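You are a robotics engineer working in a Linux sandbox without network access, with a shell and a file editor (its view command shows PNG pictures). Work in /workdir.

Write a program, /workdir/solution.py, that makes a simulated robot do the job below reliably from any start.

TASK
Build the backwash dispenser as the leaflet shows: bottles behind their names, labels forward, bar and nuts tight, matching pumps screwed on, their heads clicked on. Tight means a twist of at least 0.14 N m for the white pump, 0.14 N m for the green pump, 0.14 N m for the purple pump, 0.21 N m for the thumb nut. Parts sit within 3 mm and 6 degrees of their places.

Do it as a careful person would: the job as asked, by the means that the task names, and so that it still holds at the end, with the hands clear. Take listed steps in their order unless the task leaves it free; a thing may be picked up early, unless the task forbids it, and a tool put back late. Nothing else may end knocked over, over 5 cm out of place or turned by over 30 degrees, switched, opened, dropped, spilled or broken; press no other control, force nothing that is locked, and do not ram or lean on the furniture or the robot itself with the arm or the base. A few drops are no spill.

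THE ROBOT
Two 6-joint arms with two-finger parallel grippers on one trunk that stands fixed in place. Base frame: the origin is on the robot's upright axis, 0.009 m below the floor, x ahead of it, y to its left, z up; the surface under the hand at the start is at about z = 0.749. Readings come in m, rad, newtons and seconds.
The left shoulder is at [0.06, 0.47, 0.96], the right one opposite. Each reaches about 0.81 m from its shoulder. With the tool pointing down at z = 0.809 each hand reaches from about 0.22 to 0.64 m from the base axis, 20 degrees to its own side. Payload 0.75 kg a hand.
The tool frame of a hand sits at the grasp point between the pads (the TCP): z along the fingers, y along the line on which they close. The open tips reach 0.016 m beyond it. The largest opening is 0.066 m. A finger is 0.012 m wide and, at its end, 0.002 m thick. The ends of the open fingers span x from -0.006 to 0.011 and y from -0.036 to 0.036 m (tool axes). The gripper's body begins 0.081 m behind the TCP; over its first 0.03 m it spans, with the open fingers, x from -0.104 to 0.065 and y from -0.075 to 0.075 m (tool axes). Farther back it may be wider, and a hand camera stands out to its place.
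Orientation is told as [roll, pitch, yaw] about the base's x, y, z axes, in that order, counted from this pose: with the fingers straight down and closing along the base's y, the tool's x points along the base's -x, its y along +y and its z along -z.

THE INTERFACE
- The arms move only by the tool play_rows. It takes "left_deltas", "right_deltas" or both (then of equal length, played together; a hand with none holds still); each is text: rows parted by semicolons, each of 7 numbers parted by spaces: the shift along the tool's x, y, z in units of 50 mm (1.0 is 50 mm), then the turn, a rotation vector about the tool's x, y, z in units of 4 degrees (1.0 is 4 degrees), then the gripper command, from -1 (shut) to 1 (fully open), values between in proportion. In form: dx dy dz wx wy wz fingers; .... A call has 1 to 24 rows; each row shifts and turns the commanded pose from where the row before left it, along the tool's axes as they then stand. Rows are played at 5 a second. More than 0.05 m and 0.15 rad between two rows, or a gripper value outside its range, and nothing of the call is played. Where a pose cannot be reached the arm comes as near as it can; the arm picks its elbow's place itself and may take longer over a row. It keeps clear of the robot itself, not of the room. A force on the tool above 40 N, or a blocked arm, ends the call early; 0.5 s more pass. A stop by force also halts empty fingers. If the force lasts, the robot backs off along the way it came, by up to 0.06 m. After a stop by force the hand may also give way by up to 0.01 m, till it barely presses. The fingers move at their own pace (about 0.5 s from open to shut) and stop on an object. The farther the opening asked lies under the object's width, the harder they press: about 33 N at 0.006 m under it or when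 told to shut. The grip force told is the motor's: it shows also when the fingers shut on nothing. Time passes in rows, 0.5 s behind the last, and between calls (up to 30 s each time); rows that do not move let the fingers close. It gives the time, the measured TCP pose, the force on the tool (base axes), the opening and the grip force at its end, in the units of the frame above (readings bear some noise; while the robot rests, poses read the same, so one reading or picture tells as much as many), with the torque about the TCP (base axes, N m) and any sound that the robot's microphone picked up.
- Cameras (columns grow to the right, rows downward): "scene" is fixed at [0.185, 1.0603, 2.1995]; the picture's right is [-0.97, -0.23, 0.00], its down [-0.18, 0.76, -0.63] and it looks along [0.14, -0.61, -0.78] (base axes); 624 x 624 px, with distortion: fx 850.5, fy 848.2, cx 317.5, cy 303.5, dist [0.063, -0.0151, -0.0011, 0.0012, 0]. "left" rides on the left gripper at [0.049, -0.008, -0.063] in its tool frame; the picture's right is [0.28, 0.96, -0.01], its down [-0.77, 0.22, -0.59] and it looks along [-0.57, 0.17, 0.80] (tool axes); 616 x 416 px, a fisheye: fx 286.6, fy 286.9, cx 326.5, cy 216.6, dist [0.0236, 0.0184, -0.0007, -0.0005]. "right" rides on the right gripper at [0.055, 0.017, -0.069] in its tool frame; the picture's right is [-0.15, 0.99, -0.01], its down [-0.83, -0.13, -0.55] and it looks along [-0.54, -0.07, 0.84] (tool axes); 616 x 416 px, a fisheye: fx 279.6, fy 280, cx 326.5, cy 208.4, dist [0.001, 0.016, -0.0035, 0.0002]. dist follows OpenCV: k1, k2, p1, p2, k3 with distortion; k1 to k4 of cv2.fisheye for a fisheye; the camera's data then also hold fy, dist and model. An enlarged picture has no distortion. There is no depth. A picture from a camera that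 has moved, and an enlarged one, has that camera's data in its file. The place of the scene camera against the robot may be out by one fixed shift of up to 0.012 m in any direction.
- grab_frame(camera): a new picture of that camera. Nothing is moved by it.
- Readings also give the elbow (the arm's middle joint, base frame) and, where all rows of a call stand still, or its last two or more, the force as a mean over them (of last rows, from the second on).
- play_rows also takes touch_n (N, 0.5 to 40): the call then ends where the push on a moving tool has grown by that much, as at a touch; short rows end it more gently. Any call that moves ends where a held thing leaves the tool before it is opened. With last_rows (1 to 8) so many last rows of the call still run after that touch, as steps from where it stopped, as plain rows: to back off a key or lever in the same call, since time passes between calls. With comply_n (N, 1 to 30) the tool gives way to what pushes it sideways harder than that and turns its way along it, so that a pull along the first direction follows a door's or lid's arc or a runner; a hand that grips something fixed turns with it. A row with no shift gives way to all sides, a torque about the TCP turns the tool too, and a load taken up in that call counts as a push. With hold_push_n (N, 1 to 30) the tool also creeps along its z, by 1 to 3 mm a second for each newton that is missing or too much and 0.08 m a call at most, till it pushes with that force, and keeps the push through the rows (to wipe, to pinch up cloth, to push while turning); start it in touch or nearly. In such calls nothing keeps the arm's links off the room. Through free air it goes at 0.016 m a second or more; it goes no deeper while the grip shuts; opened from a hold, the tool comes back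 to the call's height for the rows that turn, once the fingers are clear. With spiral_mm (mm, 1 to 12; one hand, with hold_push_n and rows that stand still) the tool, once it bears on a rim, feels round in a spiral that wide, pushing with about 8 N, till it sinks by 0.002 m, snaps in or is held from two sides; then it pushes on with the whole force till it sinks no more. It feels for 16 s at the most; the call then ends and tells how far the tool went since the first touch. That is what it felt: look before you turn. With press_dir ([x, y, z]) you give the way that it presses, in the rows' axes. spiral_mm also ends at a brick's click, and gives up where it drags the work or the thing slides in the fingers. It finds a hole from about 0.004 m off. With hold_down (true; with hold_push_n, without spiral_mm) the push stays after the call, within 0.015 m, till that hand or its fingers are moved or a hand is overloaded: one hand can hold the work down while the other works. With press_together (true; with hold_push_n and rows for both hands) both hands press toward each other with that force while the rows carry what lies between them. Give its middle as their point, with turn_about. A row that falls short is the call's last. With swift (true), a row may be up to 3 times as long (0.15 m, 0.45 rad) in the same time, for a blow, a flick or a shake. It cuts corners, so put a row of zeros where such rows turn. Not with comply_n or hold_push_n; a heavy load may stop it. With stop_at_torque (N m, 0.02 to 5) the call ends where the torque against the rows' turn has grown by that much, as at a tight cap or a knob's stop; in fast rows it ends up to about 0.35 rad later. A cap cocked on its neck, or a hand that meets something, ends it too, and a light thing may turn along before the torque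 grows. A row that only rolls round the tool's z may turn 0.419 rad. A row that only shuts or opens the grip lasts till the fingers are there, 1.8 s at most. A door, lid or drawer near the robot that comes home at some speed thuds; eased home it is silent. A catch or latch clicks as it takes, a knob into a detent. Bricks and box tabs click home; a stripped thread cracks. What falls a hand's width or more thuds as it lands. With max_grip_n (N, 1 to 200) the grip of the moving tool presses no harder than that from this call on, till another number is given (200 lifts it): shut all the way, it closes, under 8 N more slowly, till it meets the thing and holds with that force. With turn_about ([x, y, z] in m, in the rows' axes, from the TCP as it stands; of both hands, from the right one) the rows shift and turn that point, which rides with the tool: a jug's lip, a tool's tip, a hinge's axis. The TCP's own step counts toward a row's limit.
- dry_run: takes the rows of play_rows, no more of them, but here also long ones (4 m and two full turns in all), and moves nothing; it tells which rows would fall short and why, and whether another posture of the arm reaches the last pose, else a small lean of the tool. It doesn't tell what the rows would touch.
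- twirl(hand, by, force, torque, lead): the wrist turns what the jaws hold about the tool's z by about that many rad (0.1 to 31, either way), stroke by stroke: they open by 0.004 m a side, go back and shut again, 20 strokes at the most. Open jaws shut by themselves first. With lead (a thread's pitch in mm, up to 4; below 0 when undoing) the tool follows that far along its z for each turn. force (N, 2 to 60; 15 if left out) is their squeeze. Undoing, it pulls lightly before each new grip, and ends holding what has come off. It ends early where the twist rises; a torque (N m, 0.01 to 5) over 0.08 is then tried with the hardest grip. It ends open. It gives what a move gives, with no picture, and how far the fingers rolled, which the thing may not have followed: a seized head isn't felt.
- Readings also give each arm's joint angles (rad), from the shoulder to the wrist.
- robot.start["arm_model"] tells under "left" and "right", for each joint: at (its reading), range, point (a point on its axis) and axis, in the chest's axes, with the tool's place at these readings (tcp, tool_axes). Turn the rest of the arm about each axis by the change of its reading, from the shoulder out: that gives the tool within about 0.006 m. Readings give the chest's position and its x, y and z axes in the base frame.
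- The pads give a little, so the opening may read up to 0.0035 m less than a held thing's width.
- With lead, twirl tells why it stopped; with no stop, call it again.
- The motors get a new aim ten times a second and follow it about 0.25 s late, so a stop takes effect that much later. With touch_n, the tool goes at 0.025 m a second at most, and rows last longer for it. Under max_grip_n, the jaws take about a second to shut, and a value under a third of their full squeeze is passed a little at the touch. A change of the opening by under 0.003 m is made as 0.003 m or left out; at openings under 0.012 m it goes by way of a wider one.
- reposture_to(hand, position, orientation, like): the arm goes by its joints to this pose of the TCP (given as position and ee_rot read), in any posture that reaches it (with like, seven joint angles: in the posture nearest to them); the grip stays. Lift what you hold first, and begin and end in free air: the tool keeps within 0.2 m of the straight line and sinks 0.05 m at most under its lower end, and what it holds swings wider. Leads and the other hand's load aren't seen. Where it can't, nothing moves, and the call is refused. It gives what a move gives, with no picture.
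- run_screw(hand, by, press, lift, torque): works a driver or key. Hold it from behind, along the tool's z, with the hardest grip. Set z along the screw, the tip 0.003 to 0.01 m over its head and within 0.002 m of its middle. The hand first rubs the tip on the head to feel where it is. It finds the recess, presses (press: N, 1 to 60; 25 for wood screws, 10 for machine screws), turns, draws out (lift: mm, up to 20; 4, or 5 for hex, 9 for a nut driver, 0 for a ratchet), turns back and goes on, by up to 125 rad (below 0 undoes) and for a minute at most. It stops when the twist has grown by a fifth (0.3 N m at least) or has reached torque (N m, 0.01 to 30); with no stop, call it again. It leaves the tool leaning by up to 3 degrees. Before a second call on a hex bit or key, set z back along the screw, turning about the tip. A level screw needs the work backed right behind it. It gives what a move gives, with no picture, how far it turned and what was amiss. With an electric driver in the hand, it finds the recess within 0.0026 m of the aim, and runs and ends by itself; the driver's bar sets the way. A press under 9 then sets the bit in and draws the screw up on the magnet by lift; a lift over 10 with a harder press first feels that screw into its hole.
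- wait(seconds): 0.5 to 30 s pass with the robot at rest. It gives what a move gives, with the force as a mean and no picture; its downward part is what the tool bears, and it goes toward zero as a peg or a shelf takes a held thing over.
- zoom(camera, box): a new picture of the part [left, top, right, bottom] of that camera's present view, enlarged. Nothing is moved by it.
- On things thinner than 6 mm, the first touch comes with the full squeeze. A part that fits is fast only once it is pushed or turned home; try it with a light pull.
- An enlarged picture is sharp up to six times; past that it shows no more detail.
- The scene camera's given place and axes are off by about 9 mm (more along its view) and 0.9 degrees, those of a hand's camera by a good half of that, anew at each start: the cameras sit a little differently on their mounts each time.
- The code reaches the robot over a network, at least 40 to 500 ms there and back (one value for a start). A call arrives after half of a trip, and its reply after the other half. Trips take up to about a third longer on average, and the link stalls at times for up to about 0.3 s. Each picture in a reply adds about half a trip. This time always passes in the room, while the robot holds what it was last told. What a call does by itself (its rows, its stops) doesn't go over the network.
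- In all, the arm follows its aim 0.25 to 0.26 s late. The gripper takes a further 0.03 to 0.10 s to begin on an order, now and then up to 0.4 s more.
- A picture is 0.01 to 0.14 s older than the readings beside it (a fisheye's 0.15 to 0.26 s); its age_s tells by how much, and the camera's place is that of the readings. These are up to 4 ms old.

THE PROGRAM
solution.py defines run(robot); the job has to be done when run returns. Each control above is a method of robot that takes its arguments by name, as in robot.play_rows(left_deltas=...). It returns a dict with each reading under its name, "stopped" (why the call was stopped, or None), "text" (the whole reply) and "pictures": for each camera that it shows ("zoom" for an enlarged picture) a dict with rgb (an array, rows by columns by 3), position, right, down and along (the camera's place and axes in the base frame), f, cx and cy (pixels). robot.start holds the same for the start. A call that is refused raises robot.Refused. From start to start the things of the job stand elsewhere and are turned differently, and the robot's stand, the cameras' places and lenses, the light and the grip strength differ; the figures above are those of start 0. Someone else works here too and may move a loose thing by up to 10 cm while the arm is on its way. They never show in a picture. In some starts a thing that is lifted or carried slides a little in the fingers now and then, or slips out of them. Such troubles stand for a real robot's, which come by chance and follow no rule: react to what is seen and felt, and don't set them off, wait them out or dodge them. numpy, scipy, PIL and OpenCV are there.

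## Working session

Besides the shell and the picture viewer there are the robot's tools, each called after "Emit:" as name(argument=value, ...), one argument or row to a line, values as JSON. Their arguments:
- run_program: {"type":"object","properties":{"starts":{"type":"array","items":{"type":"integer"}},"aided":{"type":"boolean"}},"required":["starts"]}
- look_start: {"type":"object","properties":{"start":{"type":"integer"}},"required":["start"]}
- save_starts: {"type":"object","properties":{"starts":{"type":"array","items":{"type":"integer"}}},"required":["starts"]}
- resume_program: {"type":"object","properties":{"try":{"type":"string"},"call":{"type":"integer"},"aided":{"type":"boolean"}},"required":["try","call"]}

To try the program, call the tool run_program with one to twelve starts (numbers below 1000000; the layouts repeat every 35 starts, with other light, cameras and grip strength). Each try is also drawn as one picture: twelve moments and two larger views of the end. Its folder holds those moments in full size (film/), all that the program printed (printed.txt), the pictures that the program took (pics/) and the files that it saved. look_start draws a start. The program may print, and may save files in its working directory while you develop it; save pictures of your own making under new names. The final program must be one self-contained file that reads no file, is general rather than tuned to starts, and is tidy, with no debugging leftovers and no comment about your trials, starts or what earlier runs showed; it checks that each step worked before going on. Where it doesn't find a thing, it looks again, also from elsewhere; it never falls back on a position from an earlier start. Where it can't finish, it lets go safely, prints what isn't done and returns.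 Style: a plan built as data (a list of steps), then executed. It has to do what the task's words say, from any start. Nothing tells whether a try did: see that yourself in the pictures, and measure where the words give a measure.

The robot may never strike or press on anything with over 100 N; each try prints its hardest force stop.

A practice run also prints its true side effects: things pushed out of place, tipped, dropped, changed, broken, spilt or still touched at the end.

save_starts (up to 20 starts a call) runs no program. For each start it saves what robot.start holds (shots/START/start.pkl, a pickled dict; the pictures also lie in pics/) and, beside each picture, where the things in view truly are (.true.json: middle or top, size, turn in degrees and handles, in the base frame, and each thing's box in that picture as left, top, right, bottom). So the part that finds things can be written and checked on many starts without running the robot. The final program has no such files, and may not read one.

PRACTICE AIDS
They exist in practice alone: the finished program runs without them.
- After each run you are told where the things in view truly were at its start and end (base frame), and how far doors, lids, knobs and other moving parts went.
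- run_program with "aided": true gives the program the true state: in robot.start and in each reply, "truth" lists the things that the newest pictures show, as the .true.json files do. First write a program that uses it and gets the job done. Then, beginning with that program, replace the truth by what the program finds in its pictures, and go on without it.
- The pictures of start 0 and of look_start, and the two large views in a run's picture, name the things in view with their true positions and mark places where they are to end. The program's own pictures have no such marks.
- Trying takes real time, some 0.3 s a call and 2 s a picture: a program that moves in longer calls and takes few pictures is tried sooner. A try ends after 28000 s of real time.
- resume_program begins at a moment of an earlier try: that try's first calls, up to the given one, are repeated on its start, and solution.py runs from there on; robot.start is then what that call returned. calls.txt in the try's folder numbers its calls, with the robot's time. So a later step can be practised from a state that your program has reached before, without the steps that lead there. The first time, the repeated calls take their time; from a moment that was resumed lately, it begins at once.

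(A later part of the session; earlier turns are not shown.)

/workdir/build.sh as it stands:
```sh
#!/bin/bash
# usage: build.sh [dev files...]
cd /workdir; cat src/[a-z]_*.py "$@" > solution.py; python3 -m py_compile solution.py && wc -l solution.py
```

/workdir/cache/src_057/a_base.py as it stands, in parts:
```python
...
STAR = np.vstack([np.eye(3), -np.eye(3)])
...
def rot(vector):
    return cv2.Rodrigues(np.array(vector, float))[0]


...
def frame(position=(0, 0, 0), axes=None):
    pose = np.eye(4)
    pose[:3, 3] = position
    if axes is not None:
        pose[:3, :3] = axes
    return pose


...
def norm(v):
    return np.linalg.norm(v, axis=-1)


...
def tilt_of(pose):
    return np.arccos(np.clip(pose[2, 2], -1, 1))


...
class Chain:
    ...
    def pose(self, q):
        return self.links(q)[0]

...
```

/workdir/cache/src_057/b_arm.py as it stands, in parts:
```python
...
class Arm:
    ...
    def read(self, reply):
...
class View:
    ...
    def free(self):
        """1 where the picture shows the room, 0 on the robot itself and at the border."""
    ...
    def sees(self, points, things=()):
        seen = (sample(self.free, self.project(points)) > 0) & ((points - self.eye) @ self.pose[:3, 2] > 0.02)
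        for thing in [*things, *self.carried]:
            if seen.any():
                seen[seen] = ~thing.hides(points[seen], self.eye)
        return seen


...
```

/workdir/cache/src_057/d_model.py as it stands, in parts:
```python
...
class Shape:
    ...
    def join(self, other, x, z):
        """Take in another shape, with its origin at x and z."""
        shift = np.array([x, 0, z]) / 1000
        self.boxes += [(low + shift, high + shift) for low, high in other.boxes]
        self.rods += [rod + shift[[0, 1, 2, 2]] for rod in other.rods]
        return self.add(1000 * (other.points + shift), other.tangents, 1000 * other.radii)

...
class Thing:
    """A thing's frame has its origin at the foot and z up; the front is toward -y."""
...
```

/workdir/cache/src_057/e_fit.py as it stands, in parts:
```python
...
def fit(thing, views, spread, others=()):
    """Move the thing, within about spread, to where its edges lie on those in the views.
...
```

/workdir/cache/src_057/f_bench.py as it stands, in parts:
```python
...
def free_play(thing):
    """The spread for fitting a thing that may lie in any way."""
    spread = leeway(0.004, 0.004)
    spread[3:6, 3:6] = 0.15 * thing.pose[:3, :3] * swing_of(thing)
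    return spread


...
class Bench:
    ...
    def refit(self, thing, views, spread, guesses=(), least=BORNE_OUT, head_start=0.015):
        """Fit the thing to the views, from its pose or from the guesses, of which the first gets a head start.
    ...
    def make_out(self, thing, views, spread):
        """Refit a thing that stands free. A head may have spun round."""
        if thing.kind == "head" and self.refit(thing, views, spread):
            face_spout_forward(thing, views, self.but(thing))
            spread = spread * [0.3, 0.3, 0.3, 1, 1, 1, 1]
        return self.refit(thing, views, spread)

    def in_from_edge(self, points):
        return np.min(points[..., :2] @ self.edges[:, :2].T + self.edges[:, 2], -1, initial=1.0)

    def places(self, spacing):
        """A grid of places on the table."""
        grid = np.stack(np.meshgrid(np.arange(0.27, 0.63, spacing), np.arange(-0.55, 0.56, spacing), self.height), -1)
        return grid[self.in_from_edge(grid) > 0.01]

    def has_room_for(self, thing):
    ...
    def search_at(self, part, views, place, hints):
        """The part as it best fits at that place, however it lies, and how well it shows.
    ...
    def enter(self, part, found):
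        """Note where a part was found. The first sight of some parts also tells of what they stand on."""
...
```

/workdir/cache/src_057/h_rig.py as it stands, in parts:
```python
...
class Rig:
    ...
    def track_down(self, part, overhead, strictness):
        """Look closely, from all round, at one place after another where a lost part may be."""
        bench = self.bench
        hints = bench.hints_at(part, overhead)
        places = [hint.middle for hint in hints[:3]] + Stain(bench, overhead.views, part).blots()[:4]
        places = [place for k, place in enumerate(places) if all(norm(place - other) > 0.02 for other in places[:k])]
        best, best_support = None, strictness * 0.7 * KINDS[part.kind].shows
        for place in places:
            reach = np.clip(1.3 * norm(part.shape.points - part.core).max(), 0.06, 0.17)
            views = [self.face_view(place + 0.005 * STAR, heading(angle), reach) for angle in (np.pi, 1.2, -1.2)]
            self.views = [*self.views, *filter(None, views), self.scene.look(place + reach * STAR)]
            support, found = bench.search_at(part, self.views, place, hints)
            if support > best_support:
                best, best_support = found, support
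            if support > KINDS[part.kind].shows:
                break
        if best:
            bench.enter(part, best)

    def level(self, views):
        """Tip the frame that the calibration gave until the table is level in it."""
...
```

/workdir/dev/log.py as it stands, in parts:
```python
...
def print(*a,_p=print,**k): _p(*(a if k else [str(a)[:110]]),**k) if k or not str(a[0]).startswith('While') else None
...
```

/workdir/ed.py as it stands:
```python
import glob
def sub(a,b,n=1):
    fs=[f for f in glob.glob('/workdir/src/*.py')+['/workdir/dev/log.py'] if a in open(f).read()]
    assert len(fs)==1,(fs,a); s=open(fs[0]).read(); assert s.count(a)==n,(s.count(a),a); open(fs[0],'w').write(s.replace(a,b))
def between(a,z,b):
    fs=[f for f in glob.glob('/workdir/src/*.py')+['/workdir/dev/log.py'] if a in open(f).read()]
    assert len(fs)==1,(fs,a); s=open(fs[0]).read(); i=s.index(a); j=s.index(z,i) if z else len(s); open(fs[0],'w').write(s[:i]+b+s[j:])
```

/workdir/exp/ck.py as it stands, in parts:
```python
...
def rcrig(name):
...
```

```bash
cd /workdir && cat src/g_plan.py
```

```text
# ---------------------------------------------------------------- choosing grips, places and ways

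# In millimetres: height of the pads' middle on the thing, how far the tips reach past it, width of the thing there,
# opening to come with. In radians: greatest lean of the tool, direction of the fingers' flat side on the thing and
# how far that may be off.
Grip = namedtuple("Grip", "height depth width opening lean facing sector")
GRIPS = {
    "bottle": Grip(108, 8, 22.3, 46, 0.7, 0, np.pi),
    "bar": Grip(3.5, 6.5, 41.2, 60, 0.6, 0, 0.01),
    "nut": Grip(8.5, 5.5, 25.2, 40, 0.8, 0, np.pi),
    "pump": Grip(9.5, 7, 30.3, 44, 1.1, 0, np.pi),
    "head": Grip(15, 9, 22.5, 40, 0.7, np.pi / 2, 0.7),
}
FALLEN_GRIPS = {
    "bottle": GRIPS["bottle"]._replace(height=58, depth=10, width=49.6, opening=72),
    "nut": GRIPS["nut"]._replace(depth=4),
    "pump": GRIPS["pump"],
    "head": GRIPS["head"]._replace(height=2.5, depth=3.5, width=19.5, opening=36),
}
# Millimetres over its seat at which a thing is clear of everything, meets its host, has surely gone in,
# and comes to rest without screwing or pressing.
Descent = namedtuple("Descent", "clear mouth caught loose")
DESCENTS = {
    "bottle": Descent(130, 20, 10, 0),
    "bar": Descent(52, 27, 15.5, 0),
    "nut": Descent(42, 12, 9.8, 6.5),
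    "pump": Descent(108, 13, 10.8, 7.5),
    "head": Descent(38, 9, 7.8, 5),
}
YAWS, LEANS = np.arange(48) * np.pi / 24, np.arange(12) / 10
ATTITUDES = np.array([[tool_pose([0, 0, 0], yaw, lean) for yaw in YAWS] for lean in LEANS])
# The bar is taken between the ends of its rest, or beyond them.
BAR_ATTITUDES = np.array([[tool_pose(along * heading(yaw), yaw, lean) for yaw in YAWS]
                          for along in (0, -0.07, 0.07) for lean in LEANS[:7]])
TURNED = (np.arange(len(YAWS))[:, None] + np.arange(len(YAWS))) % len(YAWS)
PAD, TIP = 0.003, 0.016  # the middle of the finger tips, along the tool's x and z
HOVER, SWEEP = 0.03, 0.08
Leg = namedtuple("Leg", "arm grip goal cost")  # grip: the tool's pose in the thing's frame
NO_LEG = Leg(None, None, None, np.inf)


def hand_balls(opening):
    """Balls that wrap the hand: middles in the tool's frame, and radii."""
    balls = [(3 + x * (6 + 23 * back), side * (500 * opening + 2 + y * 22 * back), 16 - 66 * back, 1 + 6 * back)
             for back in (0, 0.15, 0.35, 0.65, 1) for x, y in ((-1, 0.3), (0, 1), (1, 0.3)) for side in (-1, 1)]
    balls += [(x, y, -85, 20) for x in (-12, 12) for y in range(-60, 61, 30)]
    balls += [(55, y, -77, 17) for y in (-10, 10)] + [(x, 0, -117, 34) for x in (-95, -50, 25)]
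    balls += [(0, 0, z, 48) for z in (-125, -165, -205)]
    return np.array(balls) / 1000


def clearance(poses, balls, things, table):
    """The least room between the balls, carried to each of the poses, and the things or the table."""
    middles = carried(poses, balls[:, :3])
    distances = middles[..., 2] - table
    for thing in things:
        distances = np.minimum(distances, thing.distance(middles))
    return np.min(distances - balls[:, 3], -1)


def grip_for(thing):
    return (FALLEN_GRIPS if thing.has_fallen else GRIPS)[thing.kind]


def opening_for(thing):
    return min(grip_for(thing).opening * thing.size / 1000, FULL_OPENING)


def grips_on(thing, attitudes=ATTITUDES):
    """The tool's pose in the thing's frame, for each attitude."""
    grip, attitudes = grip_for(thing), BAR_ATTITUDES if thing.kind == "bar" else attitudes
    return frame([0, 0, grip.height * thing.size / 1000]) @ attitudes @ frame([-PAD, 0, grip.depth / 1000 - TIP])


def tool_costs(rig, thing, tools, rise, obstacles=None, extra=0.0):
    """For each arm, how ill each tool pose serves to take or put the thing. Without obstacles, only reach counts."""
    raised = frame(UP * rise) @ tools
    costs = np.array([0.7 * arm.strain(tools) + 0.3 * arm.strain(raised) for arm in rig.arms])
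    lean = angle_between(tools[..., :3, 2], -UP)
    costs += np.where(lean < LEANS[-1] + 0.03, lean ** 2, np.inf) + 20 * tools[..., 2, 1] ** 2 + extra
    usable = np.isfinite(costs).any(0)
    if obstacles is not None:
        way = np.array([frame(UP * height) for height in (0.005, min(rise, HOVER))])[:, None] @ tools[usable]
        balls = hand_balls(opening_for(thing))
        table = rig.bench.height + np.where(balls[:, 2] > -0.02, -0.008, 0.005)  # only the finger tips may graze it
        room = clearance(way, balls, obstacles, table).min(0)
        costs[:, usable] += np.where(room > 0, 4 * np.maximum(1 - room / 0.008, 0) ** 2, np.inf)
        for tried in rig.tried:  # where the same grip comes up again, it didn't work
            costs += 1.5 * np.exp(-np.sum(((tools - tried) * [2, 2, 2, 40]) ** 2, (-1, -2)))
    return costs


def grip_costs(rig, thing, pose, rise, obstacles=None):
    """How ill each grip (arm, lean, yaw) suits the thing when it stands at pose."""
    grip, grips = GRIPS[thing.kind], grips_on(thing)
    off, lean = np.abs(wrap(YAWS - grip.facing, np.pi)) / grip.sector, angle_between(grips[..., :3, 2], -UP)
    extra = np.where((off <= 1) & (lean < grip.lean + 0.01), 0.2 * off ** 2 * (grip.sector < 1), np.inf)
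    if thing.kind == "bar":
        extra += (grips[..., 0, 3] / 0.04) ** 2 + 2 * np.maximum(lean - 0.3, 0)
    return tool_costs(rig, thing, pose @ grips, rise, obstacles, extra)


def cheapest_legs(first, second):
    """For each turn of the thing on its way, the least cost of one grip that serves both ends."""
    return (first[:, :, None] + second[:, :, TURNED]).min((0, 1, 3))


def best_leg(rig, thing, first, second, goal, turn):
    costs = first + second[:, :, TURNED[turn]]
    hand, lean, yaw = np.unravel_index(costs.argmin(), costs.shape)
    return Leg(rig.arms[hand], grips_on(thing)[lean, yaw], goal @ frame(axes=rot_z(YAWS[turn])), costs.min())


def alike_turns(thing):
    """The turns with which the thing sits equally well in its seat."""
    return np.arange(0, len(YAWS), {"nut": 1, "pump": 1, "bar": len(YAWS) // 2}.get(thing.kind, len(YAWS)))


def descent_of(thing):
    return Descent(*np.array(DESCENTS[thing.kind]) * thing.size / 1000)


def seat_rise(thing):
    return descent_of(thing).clear


def lift_of(thing):
    """How far the thing has to rise straight up from where it is."""
    if thing.is_over_seat:
        return max(seat_rise(thing) - gap(thing.seat, thing.pose)[2], HOVER)
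    return 0.1 * thing.size if thing.kind == "pump" and not thing.has_fallen else HOVER


def pick_costs(rig, thing):
    return grip_costs(rig, thing, thing.pose, lift_of(thing), rig.bench.but(thing))


def direct_leg(rig, thing, seat):
    """The best single grip that takes the thing from where it is to its seat."""
    first = pick_costs(rig, thing)
    last = tool_costs(rig, thing, seat @ grips_on(thing), seat_rise(thing), rig.bench.but(thing))
    turns = alike_turns(thing)
    return best_leg(rig, thing, first, last, seat, turns[cheapest_legs(first, last)[turns].argmin()])


class Floor:
    """A map of the table whose cells tell, bit by bit, which things are near. The last bit is the table's edge."""

    CELL = 0.004
    CORNER = np.array([0.0, -0.8])

    def __init__(self, bench, margins, edge_margin):
        places = self.CORNER + self.CELL * np.stack(np.indices((240, 400)), -1)
        self.bits = ((bench.in_from_edge(places) < edge_margin) | (places[..., 0] < 0.22)) << len(margins)
        for bit, (thing, margin) in enumerate(margins.items()):
            for height in (0.005, 0.016):
                self.bits |= (thing.distance(np.insert(places, 2, bench.height + height, -1)) < margin) << bit

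    def under(self, points):
        """The bits that any point in each set of points has."""
        cells = np.clip((points[..., :2] - self.CORNER) / self.CELL + 0.5, 0, np.array(self.bits.shape) - 1).astype(int)
        return np.bitwise_or.reduce(self.bits[cells[..., 0], cells[..., 1]], -1)


def footprint(thing):
    """Points some 2 cm apart that cover the thing as seen from above, in its own frame."""
    points = thing.shape.edges(10 * UP) * [thing.size, thing.size, 0]
    points = points[np.argsort(-norm(points))]
    return points[np.unique(np.round(points / 0.022), axis=0, return_index=True)[1]]


def staging_leg(rig, thing, seat, keep_clear=()):
    """The best way to a free place on the table from which one grip takes the thing to its seat."""
    bench = rig.bench
    others = bench.but(thing)
    small = thing.kind in ("nut", "head")
    tall = ("base", "bottle", "stand", "leaflet")
    margins = {other: 0.06 if small and other.kind in tall else 0.025 for other in others}
    margins.update({ghost: 0.03 for ghost in keep_clear})
    margins.update({ghost: 0.07 for ghost in keep_clear[-1:] if small})
    floor = Floor(bench, margins, 0.015)
    first, last = pick_costs(rig, thing), grip_costs(rig, thing, seat, seat_rise(thing), None if keep_clear else others)
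    last = last[:, :, TURNED[alike_turns(thing)]].min(2)
    outlines = np.array([footprint(thing) @ rot_z(yaw).T for yaw in YAWS])

    def rated(place, obstacles=None):
        free = floor.under(place + outlines) == 0
        if not free.any():
            return np.inf, None
        middle = tool_costs(rig, thing, frame(place) @ grips_on(thing), HOVER, obstacles)
        costs = np.where(free, cheapest_legs(first, middle) + np.minimum(cheapest_legs(last, middle), 20), np.inf)
        way = norm(place - thing.place) + norm(place - seat[:3, 3])
        return costs.min() + way, best_leg(rig, thing, first, middle, frame(place), costs.argmin())

    places = sorted(bench.places(0.025), key=lambda place: rated(place)[0])
    for first_place in range(0, 60, 6):
        options = [rated(place, others) for place in places[first_place:first_place + 6]]
        cost, leg = min(options, key=lambda option: option[0])
        if np.isfinite(cost):
            return leg._replace(cost=cost)
    return NO_LEG


def roomy_places(rig, thing):
    """Places on the table that are far from all else, and handy for the arm that is nearest to the thing."""
    bench = rig.bench
    places = bench.places(0.04)
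    room = np.min([bench.in_from_edge(places)] + [other.distance(places + UP * 0.01) for other in bench.but(thing)], 0)
    stretch = np.maximum(rig.nearest_arm(thing.place).distance(places) - 0.5, 0)
    return places[np.argsort(0.5 * stretch + 0.05 * norm(places - thing.place) - room)[:9]]


def tipping_legs(rig, thing, turn, tilts):
    """Ways to tip a fallen thing about the line on which the fingers close, to each tilt that it can rest with.

    The tilts rise from 0. Each way's cost includes that of the further ways that it takes to get the thing upright.
    """
    others, places = rig.bench.but(thing), roomy_places(rig, thing)
    body = np.insert(thing.shape.edges(np.ones(3))[::5] * thing.size, 3, 0.01, 1)
    grips = grips_on(thing, np.array([tool_pose([0, 0, 0], side - turn, lean)
                                      for side in (0, np.pi) for lean in np.arange(-np.pi, np.pi, 0.05)]))
    first, onward = tool_costs(rig, thing, thing.pose @ grips, HOVER, others), None
    for tilt in tilts:
        stance, rise = resting(thing.kind, thing.size, turn, tilt), HOVER
        goals = np.array([frame(place, rot_z(yaw)) @ stance for place in places for yaw in YAWS[::3]])
        on_table = rig.bench.in_from_edge((goals @ grips[0])[:, :3, 3]) > 0.03
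        goals = goals[on_table & (clearance(goals, body, others, 0) > 0)]
        if thing.kind == "pump" and tilt == 0:  # it can stand only in its seat
            goals, rise = np.array([thing.seat @ frame(axes=rot_z(yaw)) for yaw in YAWS]), seat_rise(thing)
        if not len(goals):
            return
        costs = tool_costs(rig, thing, goals[:, None] @ grips, rise, others)
        costs += (5 + (costs + onward).min((0, 2)) if tilt else norm(goals[:, :3, 3] - thing.seat[:3, 3]))[:, None]
        onward, costs = costs.min(1, keepdims=True), costs + first[:, None]
        hand, goal, grip = np.unravel_index(costs.argmin(), costs.shape)
        yield Leg(rig.arms[hand], grips[grip], goals[goal], costs.min())


def righting_leg(rig, thing):
    """The first of the ways that get a fallen thing upright."""
    kind = KINDS[thing.kind]
    tilts = sorted({0} | {tilt for _, tilt in kind.falls if tilt < tilt_of(thing.pose) + 0.7})
    if tilts[-1] < 2:
        turn = -bearing(-thing.pose[2])
        turns = [turn - wrap(turn, kind.period) if thing.kind == "bottle" else turn]
        turns += [turn + aside for aside in (-0.4, -0.2, 0.2, 0.4) if not kind.period]
    else:
        turns = [turn for turn, tilt in kind.falls if tilt < 2] if kind.period else YAWS[:24:6]
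    legs = [leg for turn in turns for leg in tipping_legs(rig, thing, turn, tilts)]
    return min(legs, key=lambda leg: leg.cost, default=NO_LEG)


def plan_sweep(rig, thing):
    """The arm, the tool's first pose and its shift that best push a thing to where there is more room and reach."""
    bench, balls, options = rig.bench, hand_balls(0), []
    body = thing.outer(thing.shape.edges(thing.inner(thing.place + 10 * UP))) - thing.middle
    others, ghost = bench.but(thing), np.insert(body + thing.middle, 3, 0.0, 1)
    for way in map(heading, YAWS[::2]):
        behind = 0.012 - np.min(body[np.abs(np.cross(way, body)[:, 2]) < 0.015] @ way)
        shifts = np.array([frame(0.05 * UP)] + [frame(length * way) for length in np.linspace(0, SWEEP, 5)])
        room = clearance(shifts[1:] @ frame(0.003 * UP), ghost, others, 0)
        if room.min() < min(room[0] - 0.001, 0.005) or bench.in_from_edge(thing.middle + SWEEP * way) < 0.05:
            continue
        tools = shifts[:, None, None] @ frame(thing.middle - behind * way) @ ATTITUDES @ frame([-PAD, 0, 0.004 - TIP])
        free = clearance(tools, balls, others, bench.height - 0.002).min(0) > 0.001
        free &= clearance(tools[1], balls, [thing], 0) > 0
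        for arm in rig.arms:
            costs = np.where(free, arm.strain(tools).max(0) + LEANS[:, None] ** 2, np.inf) - 30 * room[-1] \
                + 40 * max(arm.distance(thing.middle + SWEEP * way), 0.45)
            options.append((costs.min(), arm, tools[1].reshape(-1, 4, 4)[costs.argmin()], SWEEP * way))
    cost, *plan = min(options, key=lambda option: option[0], default=[np.inf])
    if not np.isfinite(cost):
        raise Setback(f"the fingers can't get at the {thing}", thing)
    return plan


STATIONS = np.array([-POST, -PITCH, 0, PITCH, POST]) / (2 * POST) + 0.5  # from one post to the other
MOVING_PRICE = {"nut": 0.8, "head": 0.8, "bottle": 1.2, "bar": 3.0}
Pull = namedtuple("Pull", "end start goal")  # which post, from where to where


def base_faults(rig, posts, limit):
    """For each pair of post places, by how much it misses what the arms need, and what it costs them."""
    stations = posts[:, None, 0] + STATIONS[:, None] * (posts[:, None, 1] - posts[:, None, 0])
    reach = {arm: arm.distance(stations) for arm in rig.arms}
    upright = np.minimum(*reach.values())
    along = 0.075 * unit(posts[:, 1] - posts[:, 0])
    pump_arm, bottle_arm, bar_arm = (rig.nearest_arm(rig.bench.all(kind)[0].place)
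                                     for kind in ("pump", "bottle", "bar"))
    bar_wrist = np.minimum(bar_arm.distance(stations[:, 2] + along), bar_arm.distance(stations[:, 2] - along))
    missing = np.maximum(upright - limit, 0).sum(1) + np.maximum(reach[pump_arm][:, 1:4] - 0.655, 0).sum(1)
    cost = 12 * np.maximum(upright - 0.52, 0).sum(1) + np.clip((bar_wrist - 0.54) / 0.1, 0, 1) * 20 \
        + np.clip((reach[pump_arm] - 0.62) / 0.07, 0, 1).sum(1) * 1.5 \
        + np.clip((reach[bottle_arm][:, 1:4] - 0.63) / 0.05, 0, 1).sum(1) * 1.5
    return missing, cost


def towed(posts, ends, shifts):
    """Both posts along pulls on one of them. The other post trails like a trailer's axle."""
    which = np.arange(len(posts))
    head, tail = posts[which, ends] @ [1, 1j], posts[which, 1 - ends] @ [1, 1j]
    shift = (shifts @ [1, 1j])[:, None] * np.linspace(0.125, 1, 8)
    length = np.abs(head - tail)[:, None]
    slant = 2 * np.arctan(np.tan(np.angle((head - tail)[:, None] / shift) / 2) * np.exp(-np.abs(shift) / length))
    head = head[:, None] + shift
    pair = np.stack([head, head - length * np.exp(1j * (np.angle(shift) + slant))], -1)
    pair = np.where(ends[:, None, None] == 0, pair, pair[..., ::-1])
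    return np.stack([pair.real, pair.imag], -1)


def can_tow(arm, starts, shifts):
    """Roughly, whether the arm can hold a post all along each pull with a finger behind it."""
    ends = np.stack([starts, starts + shifts])
    out, way = unit(ends.mean(0) - arm.shoulder[:2]), unit(shifts)
    along = np.sum(out * way, -1)[:, None]
    out = unit(unit(out - along * way) + np.clip(along, -0.5, 0) * way)
    return (arm.distance(ends).max(0) < 0.555) | (arm.distance(ends - 0.12 * out).max(0) < 0.56)


def base_between(base, posts):
    return Thing("base", frame([*posts.mean(0), base.pose[2, 3]], rot_z(bearing(posts[1] - posts[0]))), base.size)


def plan_pulls(rig, chance):
    """Pulls that bring the base where each nut and pump can be turned from straight above.

    Gives the pulls, the things that are in their way, and the base along that way.
    """
    bench, base = rig.bench, rig.bench.base
    posts = base.outer([[-POST / 1000, 0, 0], [POST / 1000, 0, 0]])[None, :, :2]
    rim = footprint(base)
    here = np.vstack([apply(base.pose, rim + UP * height) for height in (0.005, 0.016)])
    others = [thing for thing in bench.but(base) if thing.kind not in ("pump", "stud")]
    margins = {thing: min(0.02, thing.distance(here).min() - 0.004) for thing in others}
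    on_the_way = Floor(bench, margins, min(0.003, bench.in_from_edge(here).min() - 0.004))
    at_the_end = Floor(bench, {t: 0.055 if t.kind in ("nut", "head") else m for t, m in margins.items()}, 0.0)
    prices = np.array([MOVING_PRICE.get(thing.kind, 1000) for thing in others] + [1000])

    def touched(floor, pairs):
        along = unit(pairs[..., 1, :] - pairs[..., 0, :])
        axes = np.stack([along, along[..., ::-1] * [-1, 1]], -2)
        middles = pairs.mean(-2).reshape(len(pairs), -1, 2)
        return np.bitwise_or.reduce([floor.under(middles + (point @ axes).reshape(middles.shape))
                                     for point in rim[:, :2]])

    def price(bits):
        return (bits[:, None] >> np.arange(len(prices)) & 1) @ prices

    spent, bits, stories, best = np.zeros(1), np.zeros(1, int), [()], (500, None, None)
    for count in range(6):
        missing, cost = base_faults(rig, posts, 0.547 if count else 0.556)
        in_the_way = bits | touched(at_the_end, posts)
        total = spent + cost + price(in_the_way) + 1000 * (missing > 0)
        if total.min() < best[0]:
            best = total.min(), stories[total.argmin()], in_the_way[total.argmin()]
        promise = spent + 0.5 * cost + price(bits) + 12 * missing
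        order = [k for k in np.argsort(promise) if spent[k] + price(bits[k:k + 1])[0] + 1 < best[0]]
        if not order:
            break
        distinct = np.sort(np.unique(np.round(posts[order] / 0.035), axis=0, return_index=True)[1])[:150]
        parents = chance.choice(np.array(order)[distinct], 24000)
        ends = chance.integers(2, size=len(parents))
        shifts = unit(chance.normal(size=(len(parents), 2))) * (0.012 + 0.29 * chance.random((len(parents), 1)) ** 1.5)
        starts = posts[parents, ends]
        held = np.any([can_tow(arm, starts, shifts) for arm in rig.arms], axis=0)
        steady = np.sum(shifts * unit(posts[parents, 1 - ends] - starts), -1) < 0.09
        parents, ends, shifts, starts = (values[held & steady] for values in (parents, ends, shifts, starts))
        ways = towed(posts[parents], ends, shifts)
        posts, bits = ways[:, -1], bits[parents] | touched(on_the_way, ways)
        spent = spent[parents] + 1 + 3 * norm(shifts)
        stories = [stories[parent] + ((Pull(end, start, start + shift), way),)
                   for parent, end, start, shift, way in zip(parents, ends, starts, shifts, ways)]
    _, story, in_the_way = best
    if story is None:
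        raise Failed("there is no way to draw the base within reach")
    ghosts = [base] + [base_between(base, pair) for _, way in story for pair in way]
    return [pull for pull, _ in story], [thing for bit, thing in enumerate(others) if in_the_way >> bit & 1], ghosts
```

```bash
cd /workdir && nproc && cat > exp/t17.py <<'E'
exec(open('/workdir/exp/ck.py').read())
ims=[]
for n in sys.argv[1:]:
    try: rig,V,D=rcrig(n+'_at')
    except Exception as e: print(n,'ERR',e); continue
    B=rig.bench; p=B.parts[D['part']]; t0=time.time(); s,t=B.search_at(p,V,D['place'],[])
    views=[v for v in V if v.sees(D['place']+0.02*STAR).any()]
    T=[x for x in D['truth'] if 'nut' in x['name'] and norm(np.array(x['centre'])-D['place'])<.025][0]
    res=[]
    for flip in (0,1):
        u=Thing('nut',t.pose@frame(t.core,rot([np.pi*flip,0,0]))@frame(-t.core),t.size)
        fit(u,views,free_play(u)*.35,B.things); sup=fit(u,views,0.35*free_play(u),B.things)
        res.append('t%3.0f sup %.2f bot %+.1f'%(np.degrees(tilt_of(u.pose)),sup,1e3*(u.bottom-B.height)))
    print(n,'true',T['tilt'],'| merit %.2f'%s,'|',' | '.join(res),'%.0fs'%(time.time()-t0),flush=True)
E
for n in 058_152_759 051_6_772 051_6_1113 050_6_793 049_33_627 049_21_899 058_152_568 058_150_234 058_147_637 058_145_164 057_131_661 056_122_169 054_119_127 053_115_544 052_102_623 051_34_660; do echo $n; done | OMP_NUM_THREADS=1 timeout 560 xargs -P 4 -n 2 python3 exp/t17.py
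```

```text
2
051_6_1113 true 180 | merit 0.58 | t176 sup 0.58 bot -0.7 | t  3 sup 0.56 bot -3.5 42s
058_152_568 true 0 | merit 0.67 | t  0 sup 0.67 bot +0.7 | t180 sup 0.44 bot +3.8 49s
049_33_627 true 180 | merit 0.63 | t179 sup 0.63 bot -0.8 | t  0 sup 0.61 bot -3.9 56s
058_152_759 true 180 | merit 0.63 | t  1 sup 0.63 bot -3.6 | t179 sup 0.61 bot -0.7 63s
058_150_234 true 0 | merit 0.65 | t  0 sup 0.64 bot +0.2 | t179 sup 0.42 bot +2.5 37s
049_21_899 true 180 | merit 0.54 | t178 sup 0.53 bot -1.4 | t  2 sup 0.52 bot -4.5 34s
050_6_793 true 180 | merit 0.54 | t179 sup 0.53 bot -0.4 | t  1 sup 0.49 bot -3.8 52s
051_6_772 true 180 | merit 0.52 | t175 sup 0.50 bot -3.4 | t  1 sup 0.48 bot -3.7 59s
057_131_661 true 0 | merit 0.69 | t  1 sup 0.69 bot +0.6 | t178 sup 0.45 bot +3.6 45s
058_147_637 true 0 | merit 0.74 | t  1 sup 0.74 bot -0.6 | t176 sup 0.47 bot +2.2 53s
054_119_127 true 0 | merit 0.70 | t  1 sup 0.70 bot +0.5 | t178 sup 0.46 bot +3.4 58s
052_102_623 true 0 | merit 0.76 | t  0 sup 0.76 bot +0.2 | t179 sup 0.47 bot +3.5 39s
051_34_660 true 0 | merit 0.24 | t100 sup 0.23 bot -3.9 | t 85 sup 0.20 bot -2.7 13s
053_115_544 true 0 | merit 0.67 | t  0 sup 0.67 bot +0.2 | t178 sup 0.44 bot +3.1 34s
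056_122_169 true 0 | merit 0.66 | t  1 sup 0.66 bot +0.5 | t179 sup 0.43 bot +4.0 53s
058_145_164 true 0 | merit 0.61 | t  1 sup 0.61 bot +1.3 | t178 sup 0.42 bot +2.8 52s
```

```bash
cd /workdir && cat dev/log.py && cat lg && ls runs | tail -3; ls runs/058_start152 | head -20
```

```text
# ======================= dev only
import pickle,os,re,time,glob,traceback
np.set_printoptions(precision=1,suppress=True,linewidth=220)
LOG=open('log.txt','w',buffering=1); G=dict(n=0,t=0,pic=0,rig=None,truth={},im=0,trace=None)
def log(*a): print('%d/%.0f'%(G['n'],G['t']),*a,file=LOG)
def print(*a,_p=print,**k): _p(*(a if k else [str(a)[:110]]),**k) if k or not str(a[0]).startswith('While') else None
def start_no(): return int(re.search(r'start(\d+)',os.getcwd()).group(1))
def txt(r): return ' | '.join(l for l in r['text'].split('\n') if l and not re.match(r'(left|right)[_ ]|chest|t:|stops so far',l))
LAST={}; TRAIL=[]
def watch():
    TRAIL.append((G['n'],G['truth']))
    for t in G['truth']:
        n=t['name']; c=np.array(t['centre'])
        if n=='thumb nut':
            L=LAST.setdefault(n,[])
            if not any(norm(c-x)<.005 for x in L):
                if len(L)>=2 and G.get('busy')!='nut': log('   MOVED nut',c*1e3,t['tilt'])
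                L.append(c)
            continue
        b=G.get('busy','?').split()
        if n in LAST and norm(c-LAST[n][0])>.005 and not(b[0] in n and n.endswith(b[-1])): log('   MOVED',n,(c-LAST[n][0])*1e3,'yaw',t['yaw']-LAST[n][1],'tilt',t['tilt'],'since',LAST[n][2])
        LAST[n]=c,t['yaw'],G['n']
class Spy:
    def __init__(s,r): s.r=r; s.start=r.start
    def __getattr__(s,k):
        f=getattr(s.r,k)
        if k=='Refused': return f
        def g(**kw):
            G['n']+=1; r=f(**kw); G['t']=r.get('t',G['t'])
            if k in('play_rows','wait') and txt(r): log('   !!',txt(r)[:230])
            if 'truth' in r: T=r['truth']; G['truth']=T['things'] if isinstance(T,dict) else T
            if 'truth' in r and k=='zoom': watch()
            return r
        return g
def tr(thing):
    c=[t for t in G['truth'] if (thing.colour or '') in t['name'] and t['name'].endswith(thing.kind)]
    if not c or thing.pose is None: return ''
    t=min(c,key=lambda t:norm(np.array(t['centre'])-thing.place)); return 'T%s y%d t%d'%(np.int_(np.array(t['centre'])*1e3),t['yaw'],t['tilt'])
def ps(P): return '%s y%.1f t%.1f'%(P[:3,3]*1e3,np.degrees(yaw_of(P)),np.degrees(tilt_of(P)))
def overlay(v,thing,others,size=420):
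    im=np.ascontiguousarray((255*(v.rgb[...,::-1]/255.)**.8).astype(np.uint8)); k=size/im.shape[0]; im=cv2.resize(im,None,fx=k,fy=k,interpolation=cv2.INTER_AREA)
    for x in (outline(thing,v,others)[0]+.5)*k-.5: cv2.circle(im,tuple((x*16).astype(int)),18,(0,0,255),-1,cv2.LINE_AA,4)
    return im
_fit=fit
def fit(thing,views,spread,others=()):
    s=_fit(thing,views,spread,others); G.get('fits') is None or G['fits'].append((s,thing,others)); return s
def patch(o,name):
    old=getattr(o,name) if o else globals()[name]
    def deco(f):
        w=lambda *a,**k:f(old,*a,**k)
        setattr(o,name,w) if o else globals().__setitem__(name,w)
    return deco
@patch(Bench,'refit')
def _(old,self,thing,views,spread,*a,**k):
    P=thing.pose; G['fits']=F=[]; ok=old(self,thing,views,spread,*a,**k); j=int(np.argmax([f[0]+.015*(f is F[0]) for f in F])); s,t,others=F[j]; G['im']+=1; G['fits']=None
    log('  fit#%d'%G['im'],thing,'%.2f'%s+(' ALT%d(%.2f)'%(j,F[0][0]) if j else ''),'' if ok else 'NO',gap(P,t.pose)*1e3,ps(t.pose),tr(thing))
    try: cv2.imwrite('f%03d.jpg'%G['im'],np.hstack([overlay(v,t,others) for v in views[:3]]))
    except Exception as e: log('overlay',e)
    return ok
@patch(Arm,'nudge')
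def _(old,self,key,shift,*a,**k):
    r=old(self,key,shift,*a,**k)
    if G['trace'] is not None: e=(apply(self.pose,key)-G['target'])*1e3; G['trace'].append('%.1f/%.1f'%(norm(e[:2]),e[2]))
    return r
@patch(Arm,'lower')
def _(old,self,key,target,mouth,*a,**k):
    e=(apply(self.pose,key)-target)*1e3; G['trace']=['%.1f/%.1f'%(norm(e[:2]),e[2])]; G['target']=target
    try: return old(self,key,target,mouth,*a,**k)
    finally: log('  lower m%.1f'%(mouth*1e3),*G['trace'],'F',self.force); G['trace']=None
@patch(Rig,'route')
def _(old,self,arm,goal):
    r=old(self,arm,goal)
    if G.get('routes'): log('  route',arm.hand,*[np.int_(arm.pose_at(q)[:3,3]*1e3) for q in r])
    return r
@patch(Rig,'survey')
def _(old,self,*parts):
    G['fresh']=1; log(' look_for',*map(str,parts)); P={t:t.pose for t in self.bench.parts}
    try: return old(self,*parts)
    finally:
        for t in self.bench.parts:
            if t.pose is not None and t.kind!='stud' and (P[t] is None or np.abs(P[t]-t.pose)[:3,3].max()>.003): log('   found',t,ps(t.pose),'s%.3f'%t.size)
@patch(None,'pick')
def _(old,rig,thing,leg):
    G['busy']='?'; T=thing.pose@leg.grip; log(' pick',thing,leg.arm.hand,'lean %.1f cost %.1f'%(np.pi-tilt_of(T),leg.cost),'r %.2f->%.2f'%(leg.arm.distance(thing.place),leg.arm.distance(leg.goal[:3,3])),'to',ps(leg.goal)); return old(rig,thing,leg)
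@patch(None,'grasp')
def _(old,arm,thing):
    G['busy']=str(thing)
    try: return old(arm,thing)
    finally: log('  grasp w%.1f g%.0f'%(arm.width*1e3,arm.reply[arm.hand+'_grasp_force']),arm.pose[:3,3]*1e3,tr(thing))
@patch(None,'is_seated')
def _(old,rig,arm,thing,*a):
    r=old(rig,arm,thing,*a); log('  seated',thing,r,seat_offset(thing)*1e3); return r
@patch(None,'roll')
def _(old,arm,angle,*a,**k):
    q=arm.q[5]; r=old(arm,angle,*a,**k); m=arm.reply[arm.hand+'_wrist_torque'][2]
    if arm.held: log('  yawfix %.1f'%(angle*1e3))
    if angle>1: log('  roll %.2f M%.2f'%(abs(arm.q[5]-q),m),arm.pose[:3,3]*1e3)
    G.setdefault('felt',[]).append(m); return r
@patch(None,'twist_up')
def _(old,*a):
    G['felt']=[]; r=old(*a); log('  twist',*G['felt']); return r
@patch(None,'plan_sweep')
def _(old,rig,thing):
    dump([],'sw',part=rig.bench.parts.index(thing)); r=old(rig,thing); G['busy']=str(thing); log(' SWEEP',thing,r[0].hand,r[1][:3,3]*1e3,r[2]*1e3); return r
@patch(None,'jog')
def _(old,rig,bar,swing): log(' JOG',swing); return old(rig,bar,swing)
@patch(None,'read_label')
def _(old,rig,b):
    n=len(rig.views); old(rig,b); log('  label',b,len(rig.views)-n,*['%.2f'%lettering(b,k,rig.views,rig.bench.but(b)) for k in range(4)])
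@patch(None,'lettering')
def _(old,b,side,views,others):
    r=old(b,side,views,others)
    if b.mounted: log('  front',b,'%.2f'%r); cv2.imwrite('front%d.jpg'%G['n'],cv2.resize(views[0].rgb[...,::-1],(200,200)))
    return r
@patch(None,'tow')
def _(old,rig,pull): G['busy']='base'; log(' tow',pull.end,pull.start*1e3,pull.goal*1e3); return old(rig,pull)
@patch(None,'colours_of_names')
def _(old,base,side,view,things):
    views=[view]; r=old(base,side,view,things); log('  names',side,['%.2f'%np.median(greenness(p,view,things)) for p in name_plates(base,side)],r)
    im=views[-1].rgb[...,::-1].copy()
    for x in views[-1].project(name_plates(base,side).reshape(-1,3)): cv2.circle(im,tuple(x.astype(int)),1,(0,0,255),-1)
    cv2.imwrite('names%d.jpg'%side,im); return r
RAW=[]
@patch(Arm,'lead_after')
def _(old,self,asked,moved): RAW.append((G['n'],self.hand=='left',*self.q,*asked,*moved,*self.force)); return old(self,asked,moved)
@patch(Arm,'slide')
def _(old,self,shift,pace=.003,**k):
    P=self.pose; r=old(self,shift,pace,**k)
    if pace>.005 and self.fingers<-.9 and not self.held: log('   pull',shift*1e3,gap(P,self.pose)[:3]*1e3,'F',self.force,'w%.1f'%(self.width*1e3))
    return r
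@patch(None,'is_home')
def _(old,rig,arm,thing,*a):
    r=old(rig,arm,thing,*a); log('  home',thing,r,seat_offset(thing)*1e3); return r
@patch(None,'recover')
def _(old,rig):
    try: return old(rig)
    except Exception as e: log('EXC in recover',type(e).__name__,e); raise
def state(rig,k=0):
    B=rig.bench
    return dict(k=k,n=G['n'],arms=[(a.errors,a.told_mount,a.lead,a.fingers) for a in rig.arms],scene=rig.scene.errors,B=(B.height,B.size,B.edges),missing=[B.parts.index(t) for t in B.missing],
      fix={n:(t.pose,t.size,t.shape.__dict__) for n,t in B.fixtures.items()},parts=[{**t.__dict__,'shape':None,'host':t.host and B.parts.index(t.host)} for t in B.parts])
def checkpoint(rig,k): pickle.dump(state(rig,k),open('/workdir/cache/ck/%d_%.1f.pkl'%(start_no(),G['t']),'wb'))
@patch(Bench,'search_at')
def _(old,B,part,views,place,hints):
    dump(views,'at',part=B.parts.index(part),place=place); t0=time.process_time(); s,t=old(B,part,views,place,hints); t.colour=part.colour; G['im']+=1
    log('  search#%d'%G['im'],part,place*1e3,'v%d %.2f'%(len(views),s),ps(t.pose),tr(t),'%.0fs'%(time.process_time()-t0))
    cv2.imwrite('f%03d.jpg'%G['im'],np.hstack([overlay(v,t,B.things) for v in views[-4:]])); return s,t
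@patch(Bench,'confirm')
def _(old,B,views,*a):
    if B.is_known: dump(views,'sv')
    return old(B,views,*a)
@patch(None,'righting_leg')
def _(old,rig,thing): dump([],'rl',part=rig.bench.parts.index(thing)); return old(rig,thing)
def dump(views,tag,**extra):
        T={}
        for k,tr_ in TRAIL[-max(len(views),1):]:
            for x in tr_: T[x['name'],tuple(np.round(x['centre'],2))*('nut' in x['name'])]=x
        V=[dict(jpg=cv2.imencode('.jpg',v.rgb,[1,98])[1],**{k:x for k,x in v.__dict__.items() if k in('f','centre','pose','tool','opening','blinds')}) for v in views]
        pickle.dump({**state(G['rig']),'views':V,'truth':list(T.values()),**extra},open('/workdir/cache/rc/%s_%d_%s.pkl'%(os.getcwd().split('/')[-1].replace('start',''),G['n'],tag),'wb'))
@patch(Rig,'__init__')
def _(old,rig,robot):
    old(rig,robot); G['rig']=rig; D=G.get('ck')
    if D:
        B=rig.bench
        for a,x in zip(rig.arms,D['arms']): a.errors,a.told_mount,a.lead,a.fingers=x
        rig.scene.errors=D['scene']; B.height,B.size,B.edges=D['B']; B.missing=[]
        for n,(P,s,d) in D['fix'].items(): sh=Shape(); sh.__dict__.update(d); B.fixtures[n]=Thing(n,P,s,sh)
        for t,d in zip(B.parts,D['parts']): t.__dict__.update({**d,'shape':t.shape,'host':None if d['host'] is None else B.parts[d['host']]})
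def judge(robot):
    T=robot.grab_frame(camera='scene').get('truth')
    if not T: return
    T=G['truth']; b=[t for t in T if t['name']=='dispenser base'][0]; s=b['size'][0]/.31; B=frame(b['centre'][:2]+[b['foot_top_z'][0]],rot_z(np.radians(b['yaw'])))
    for t in sorted(T,key=lambda t:t['name'].split()[-1]):
        k=t['name'].split()[-1]; top={'bottle':130,'bar':109,'nut':122.7,'pump':151.2,'head':163.7}.get(k)
        if top: p=apply(inverse(B),t['centre'][:2]+[t['foot_top_z'][1]])*1e3/s; log('J',t['name'],p-[0,0,top],'%d'%wrap(t['yaw']-b['yaw'],360),t['tilt'])
_run=run
def run(robot):
    robot=Spy(robot); k0=0; G['t']=robot.start['t']
    if robot.start['t']>1:
        f=min(glob.glob('/workdir/cache/ck/%d_*.pkl'%start_no()),key=lambda f:abs(float(f.split('_')[-1][:-4])-robot.start['t']))
        G['ck']=pickle.load(open(f,'rb')); k0=G['ck']['k']; G['n']=G['ck']['n']; log('resume',f)
        robot.start={**robot.start,**robot.wait(seconds=.5)}
        robot.start['pictures']={c:robot.grab_frame(camera=c)['pictures'][c] for c in HANDS+('scene',)}
    def wrapped(k,st):
        def f(rig,*a):
            if k<k0 or k>=G.get('stop',99): return
            if k and not any(x.held for x in rig.arms) and not rig.bench.missing: checkpoint(rig,k)
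            log('STEP',k,st.text,'cpu%.0f'%time.process_time())
            try: return st.action(rig,*a)
            except Exception as e: log('EXC',type(e).__name__,e); raise
        return st._replace(action=f)
    PLAN[:]=[wrapped(k,st) for k,st in enumerate(PLAN)]
    try: _run(robot)
    except Exception: log(traceback.format_exc()); print(traceback.format_exc()[-300:])
    judge(robot); np.save('raw.npy',np.array(RAW)); pickle.dump(TRAIL,open('trail.pkl','wb'))
#!/bin/bash
# lg run start from to [grep]
awk -F/ -v a=$3 -v b=$4 '$1>=a && $1<=b' /workdir/runs/$1_start$2/log.txt | grep -v 'stops so far[^|]*$' | sed -E 's/ +/ /g; s/\[ /[/g; s/ \]/]/g; s/stops so far[^|]*\| //; s/; the commanded.*//; s/^([0-9]+)\/[0-9]+/\1/' | grep -E "${5:-.}" | cut -c1-${W:-190} | head -${N:-40}
058_start151
058_start152
058_start153
calls.txt
f001.jpg
f002.jpg
f003.jpg
f004.jpg
f005.jpg
f006.jpg
f007.jpg
f008.jpg
f009.jpg
f010.jpg
f011.jpg
f012.jpg
f013.jpg
f014.jpg
f015.jpg
f016.jpg
f017.jpg
f018.jpg
f019.jpg
```

```bash
cd /workdir && cat > /tmp/e.py <<'E'
from ed import *
sub('''        """Refit a thing that stands free. A head may have spun round."""''','''        """Refit a thing that stands free. A head may have spun round. False if it isn't as it was thought to be."""''')
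sub('''            spread = spread * [0.3, 0.3, 0.3, 1, 1, 1, 1]
        return self.refit(thing, views, spread)
''','''            spread = spread * [0.3, 0.3, 0.3, 1, 1, 1, 1]
        return self.refit(thing, views, spread) and not self.proves_overturned(thing, views)

    def proves_overturned(self, thing, views):
        """A nut on its head passes for a standing one, so it counts as standing only if that fits clearly better."""
        if thing.kind != "nut" or thing.has_fallen or thing.is_over_seat:
            return False
        overturned = thing.pose @ frame(thing.core, rot([np.pi, 0, 0])) @ frame(-thing.core)
        self.refit(thing, views, 0.35 * free_play(thing), [overturned, thing.pose], head_start=0.07)
        return thing.has_fallen
''')
sub('''        if best:
            bench.enter(part, best)
''','''        if best:
            bench.enter(part, best)
            bench.proves_overturned(part, self.views)
''')
E
PYTHONPATH=. python3 /tmp/e.py; W=170 N=40 ./lg 058 152 640 900 'STEP|EXC|search|pick|nut'
```

```text
695 fit#76 nut 0.75 [-0.1 -2.8 -0.5 2.4 -6.9 0.1] [294. -131. 851.5] y-27.2 t0.6 T[302 -131 857] y88 t0
695 home nut True [-0.2 -3. 2. -5.2 -9.3 -0.]
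695 STEP 9 screw thumb nut 2 tight cpu95
695 pick nut right lean 0.6 cost 1.3 r 0.39->0.65 to [314.6 128.7 851.8] y153.0 t0.0
701 fit#77 nut 0.82 [-0.5 0.4 -1.1 0. 0. 0.] [395. -274.3 747.8] y7.4 t0.0 T[404 -275 754] y-89 t0
717 fit#78 nut 0.80 [-0.4 -0.9 0.9 -5.8 -1.7 -0.7] [396.4 -274.2 779.2] y7.5 t0.4 T[406 -274 785] y-89 t0
719 EXC Setback the nut slipped out of the fingers
751 fit#80 nut 0.02 NO [0.7 1.9 0. -0. -0. -0.] [397.2 -272.3 779.2] y7.5 t0.4 T[377 -285 754] y-59 t180
759 search#87 nut [368.5 -284.7 752.8] v18 0.63 [368.6 -284.9 745.2] y-47.3 t0.8 T[377 -285 754] y-59 t180 24s
759 found nut [368.6 -284.9 745.2] y-47.3 t0.8 s0.938
759 STEP 9 screw thumb nut 2 tight cpu129
759 pick nut right lean 0.6 cost 1.3 r 0.36->0.65 to [314.8 127.2 850.5] y-102.2 t0.0
763 fit#88 nut 0.63 [0.5 0.7 -1.4 -0. 0. 0.9] [369.1 -284.3 743.7] y-47.2 t0.8 T[377 -285 754] y-59 t180
777 EXC Setback the fingers don't get round the nut
808 fit#90 nut 0.68 [-0.5 -0.5 1.4 0. -0. -0.1] [368.7 -284.8 745.1] y-47.2 t0.8 T[377 -285 754] y-59 t180
808 STEP 9 screw thumb nut 2 tight cpu131
808 pick nut right lean 0.6 cost 1.4 r 0.36->0.65 to [314.7 127.9 851.] y122.8 t0.0
814 fit#97 nut 0.67 [0.7 1.5 -0.7 -0. -0. -0.5] [369.4 -283.3 744.4] y-47.3 t0.8 T[377 -285 754] y-59 t180
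830 fit#98 nut 0.52 [-1. -1.5 1.4 -26.7 22.5 20.] [367. -284.8 777.] y-46.2 t1.3 T[376 -285 786] y-58 t179
836 fit#100 nut 0.57 [0.1 -0. -2.5 -5.7 2.3 -0.3] [352.8 113.9 903.7] y122.9 t0.3 T[360 113 913] y113 t180
841 fit#103 nut 0.58 [-0. 0.2 -0.2 4.2 2. -4.1] [314.3 127.3 891.5] y122.4 t0.5 T[321 126 901] y113 t180
858 fit#104 nut 0.71 [-0.8 0.1 0.1 6. 9.4 -0.] [314.1 127. 855.5] y122.6 t0.5 T[322 127 862] y113 t180
858 seated nut True [-0.4 0.8 4.7 3.6 7. 0.]
865 fit#105 nut 0.81 [-0.4 -0.8 -2.8 -3. -5.6 -0.] [313.7 126.2 852.7] y122.6 t0.1 T[322 127 862] y113 t180
865 seated nut True [-0.8 0.1 1.9 0.5 1.4 0.]
```

```bash
cd /workdir && echo "G['stop']=10" > dev/stop10.py && ./build.sh dev/log.py dev/stop10.py && python3 -c "import ast;ast.parse(open('solution.py').read())"
```

```text
2945 solution.py
```

Emit:
resume_program(
  try="058_start152",
  call=759,
  aided=true,
)

```text
start 152: the program ran to its end; ended at 1590 s after 256 calls; force stops 0; side effects: none; picture: runs/059_start152/film.png
truly, at the start (base frame, m): dispenser base middle [0.499, 0.04, 0.805], turned 65.0 degrees; white shampoo bottle middle [0.514, 0.355, 0.803], turned -82.0 degrees; green conditioner bottle middle [0.65, 0.353, 0.803], turned 165.0 degrees; purple toner bottle middle [0.55, 0.268, 0.803], turned -142.0 degrees; locking bar middle [0.429, 0.357, 0.762], turned -108.0 degrees; white pump middle [0.51, -0.286, 0.819], turned -40.0 degrees; white pump head middle [0.419, -0.161, 0.758], turned -58.0 degrees; green pump middle [0.516, -0.343, 0.819], turned 53.0 degrees; green pump head middle [0.47, -0.415, 0.758], turned -93.0 degrees; purple pump middle [0.503, -0.228, 0.819], turned 16.0 degrees; purple pump head middle [0.309, -0.256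, 0.758], turned -107.0 degrees; thumb nut middle [0.358, -0.053, 0.754], turned -97.0 degrees; thumb nut middle [0.328, -0.174, 0.754], turned -51.0 degrees; pump stand middle [0.51, -0.286, 0.795], turned -83.0 degrees; bar rest middle [0.423, 0.355, 0.754], turned -102.0 degrees
truly, at the end (base frame, m): dispenser base middle [0.312, -0.002, 0.805], turned 86.0 degrees; white shampoo bottle middle [0.307, -0.073, 0.814], turned 85.0 degrees; green conditioner bottle middle [0.311, -0.003, 0.814], turned 86.0 degrees; purple toner bottle middle [0.317, 0.068, 0.814], turned 85.0 degrees; locking bar middle [0.311, -0.001, 0.847], turned 85.0 degrees; white pump middle [0.51, -0.286, 0.819], turned -40.0 degrees; white pump head middle [0.419, -0.161, 0.758], turned -58.0 degrees; green pump middle [0.516, -0.343, 0.819], turned 53.0 degrees; green pump head middle [0.47, -0.415, 0.758], turned -93.0 degrees; purple pump middle [0.503, -0.228, 0.819], turned 16.0 degrees; purple pump head middle [0.309, -0.256, 0.758], turned -107.0 degrees; thumb nut middle [0.322, 0.127, 0.857], turned -145.0 degrees; thumb nut middle [0.302, -0.131, 0.857], turned 89.0 degrees
```

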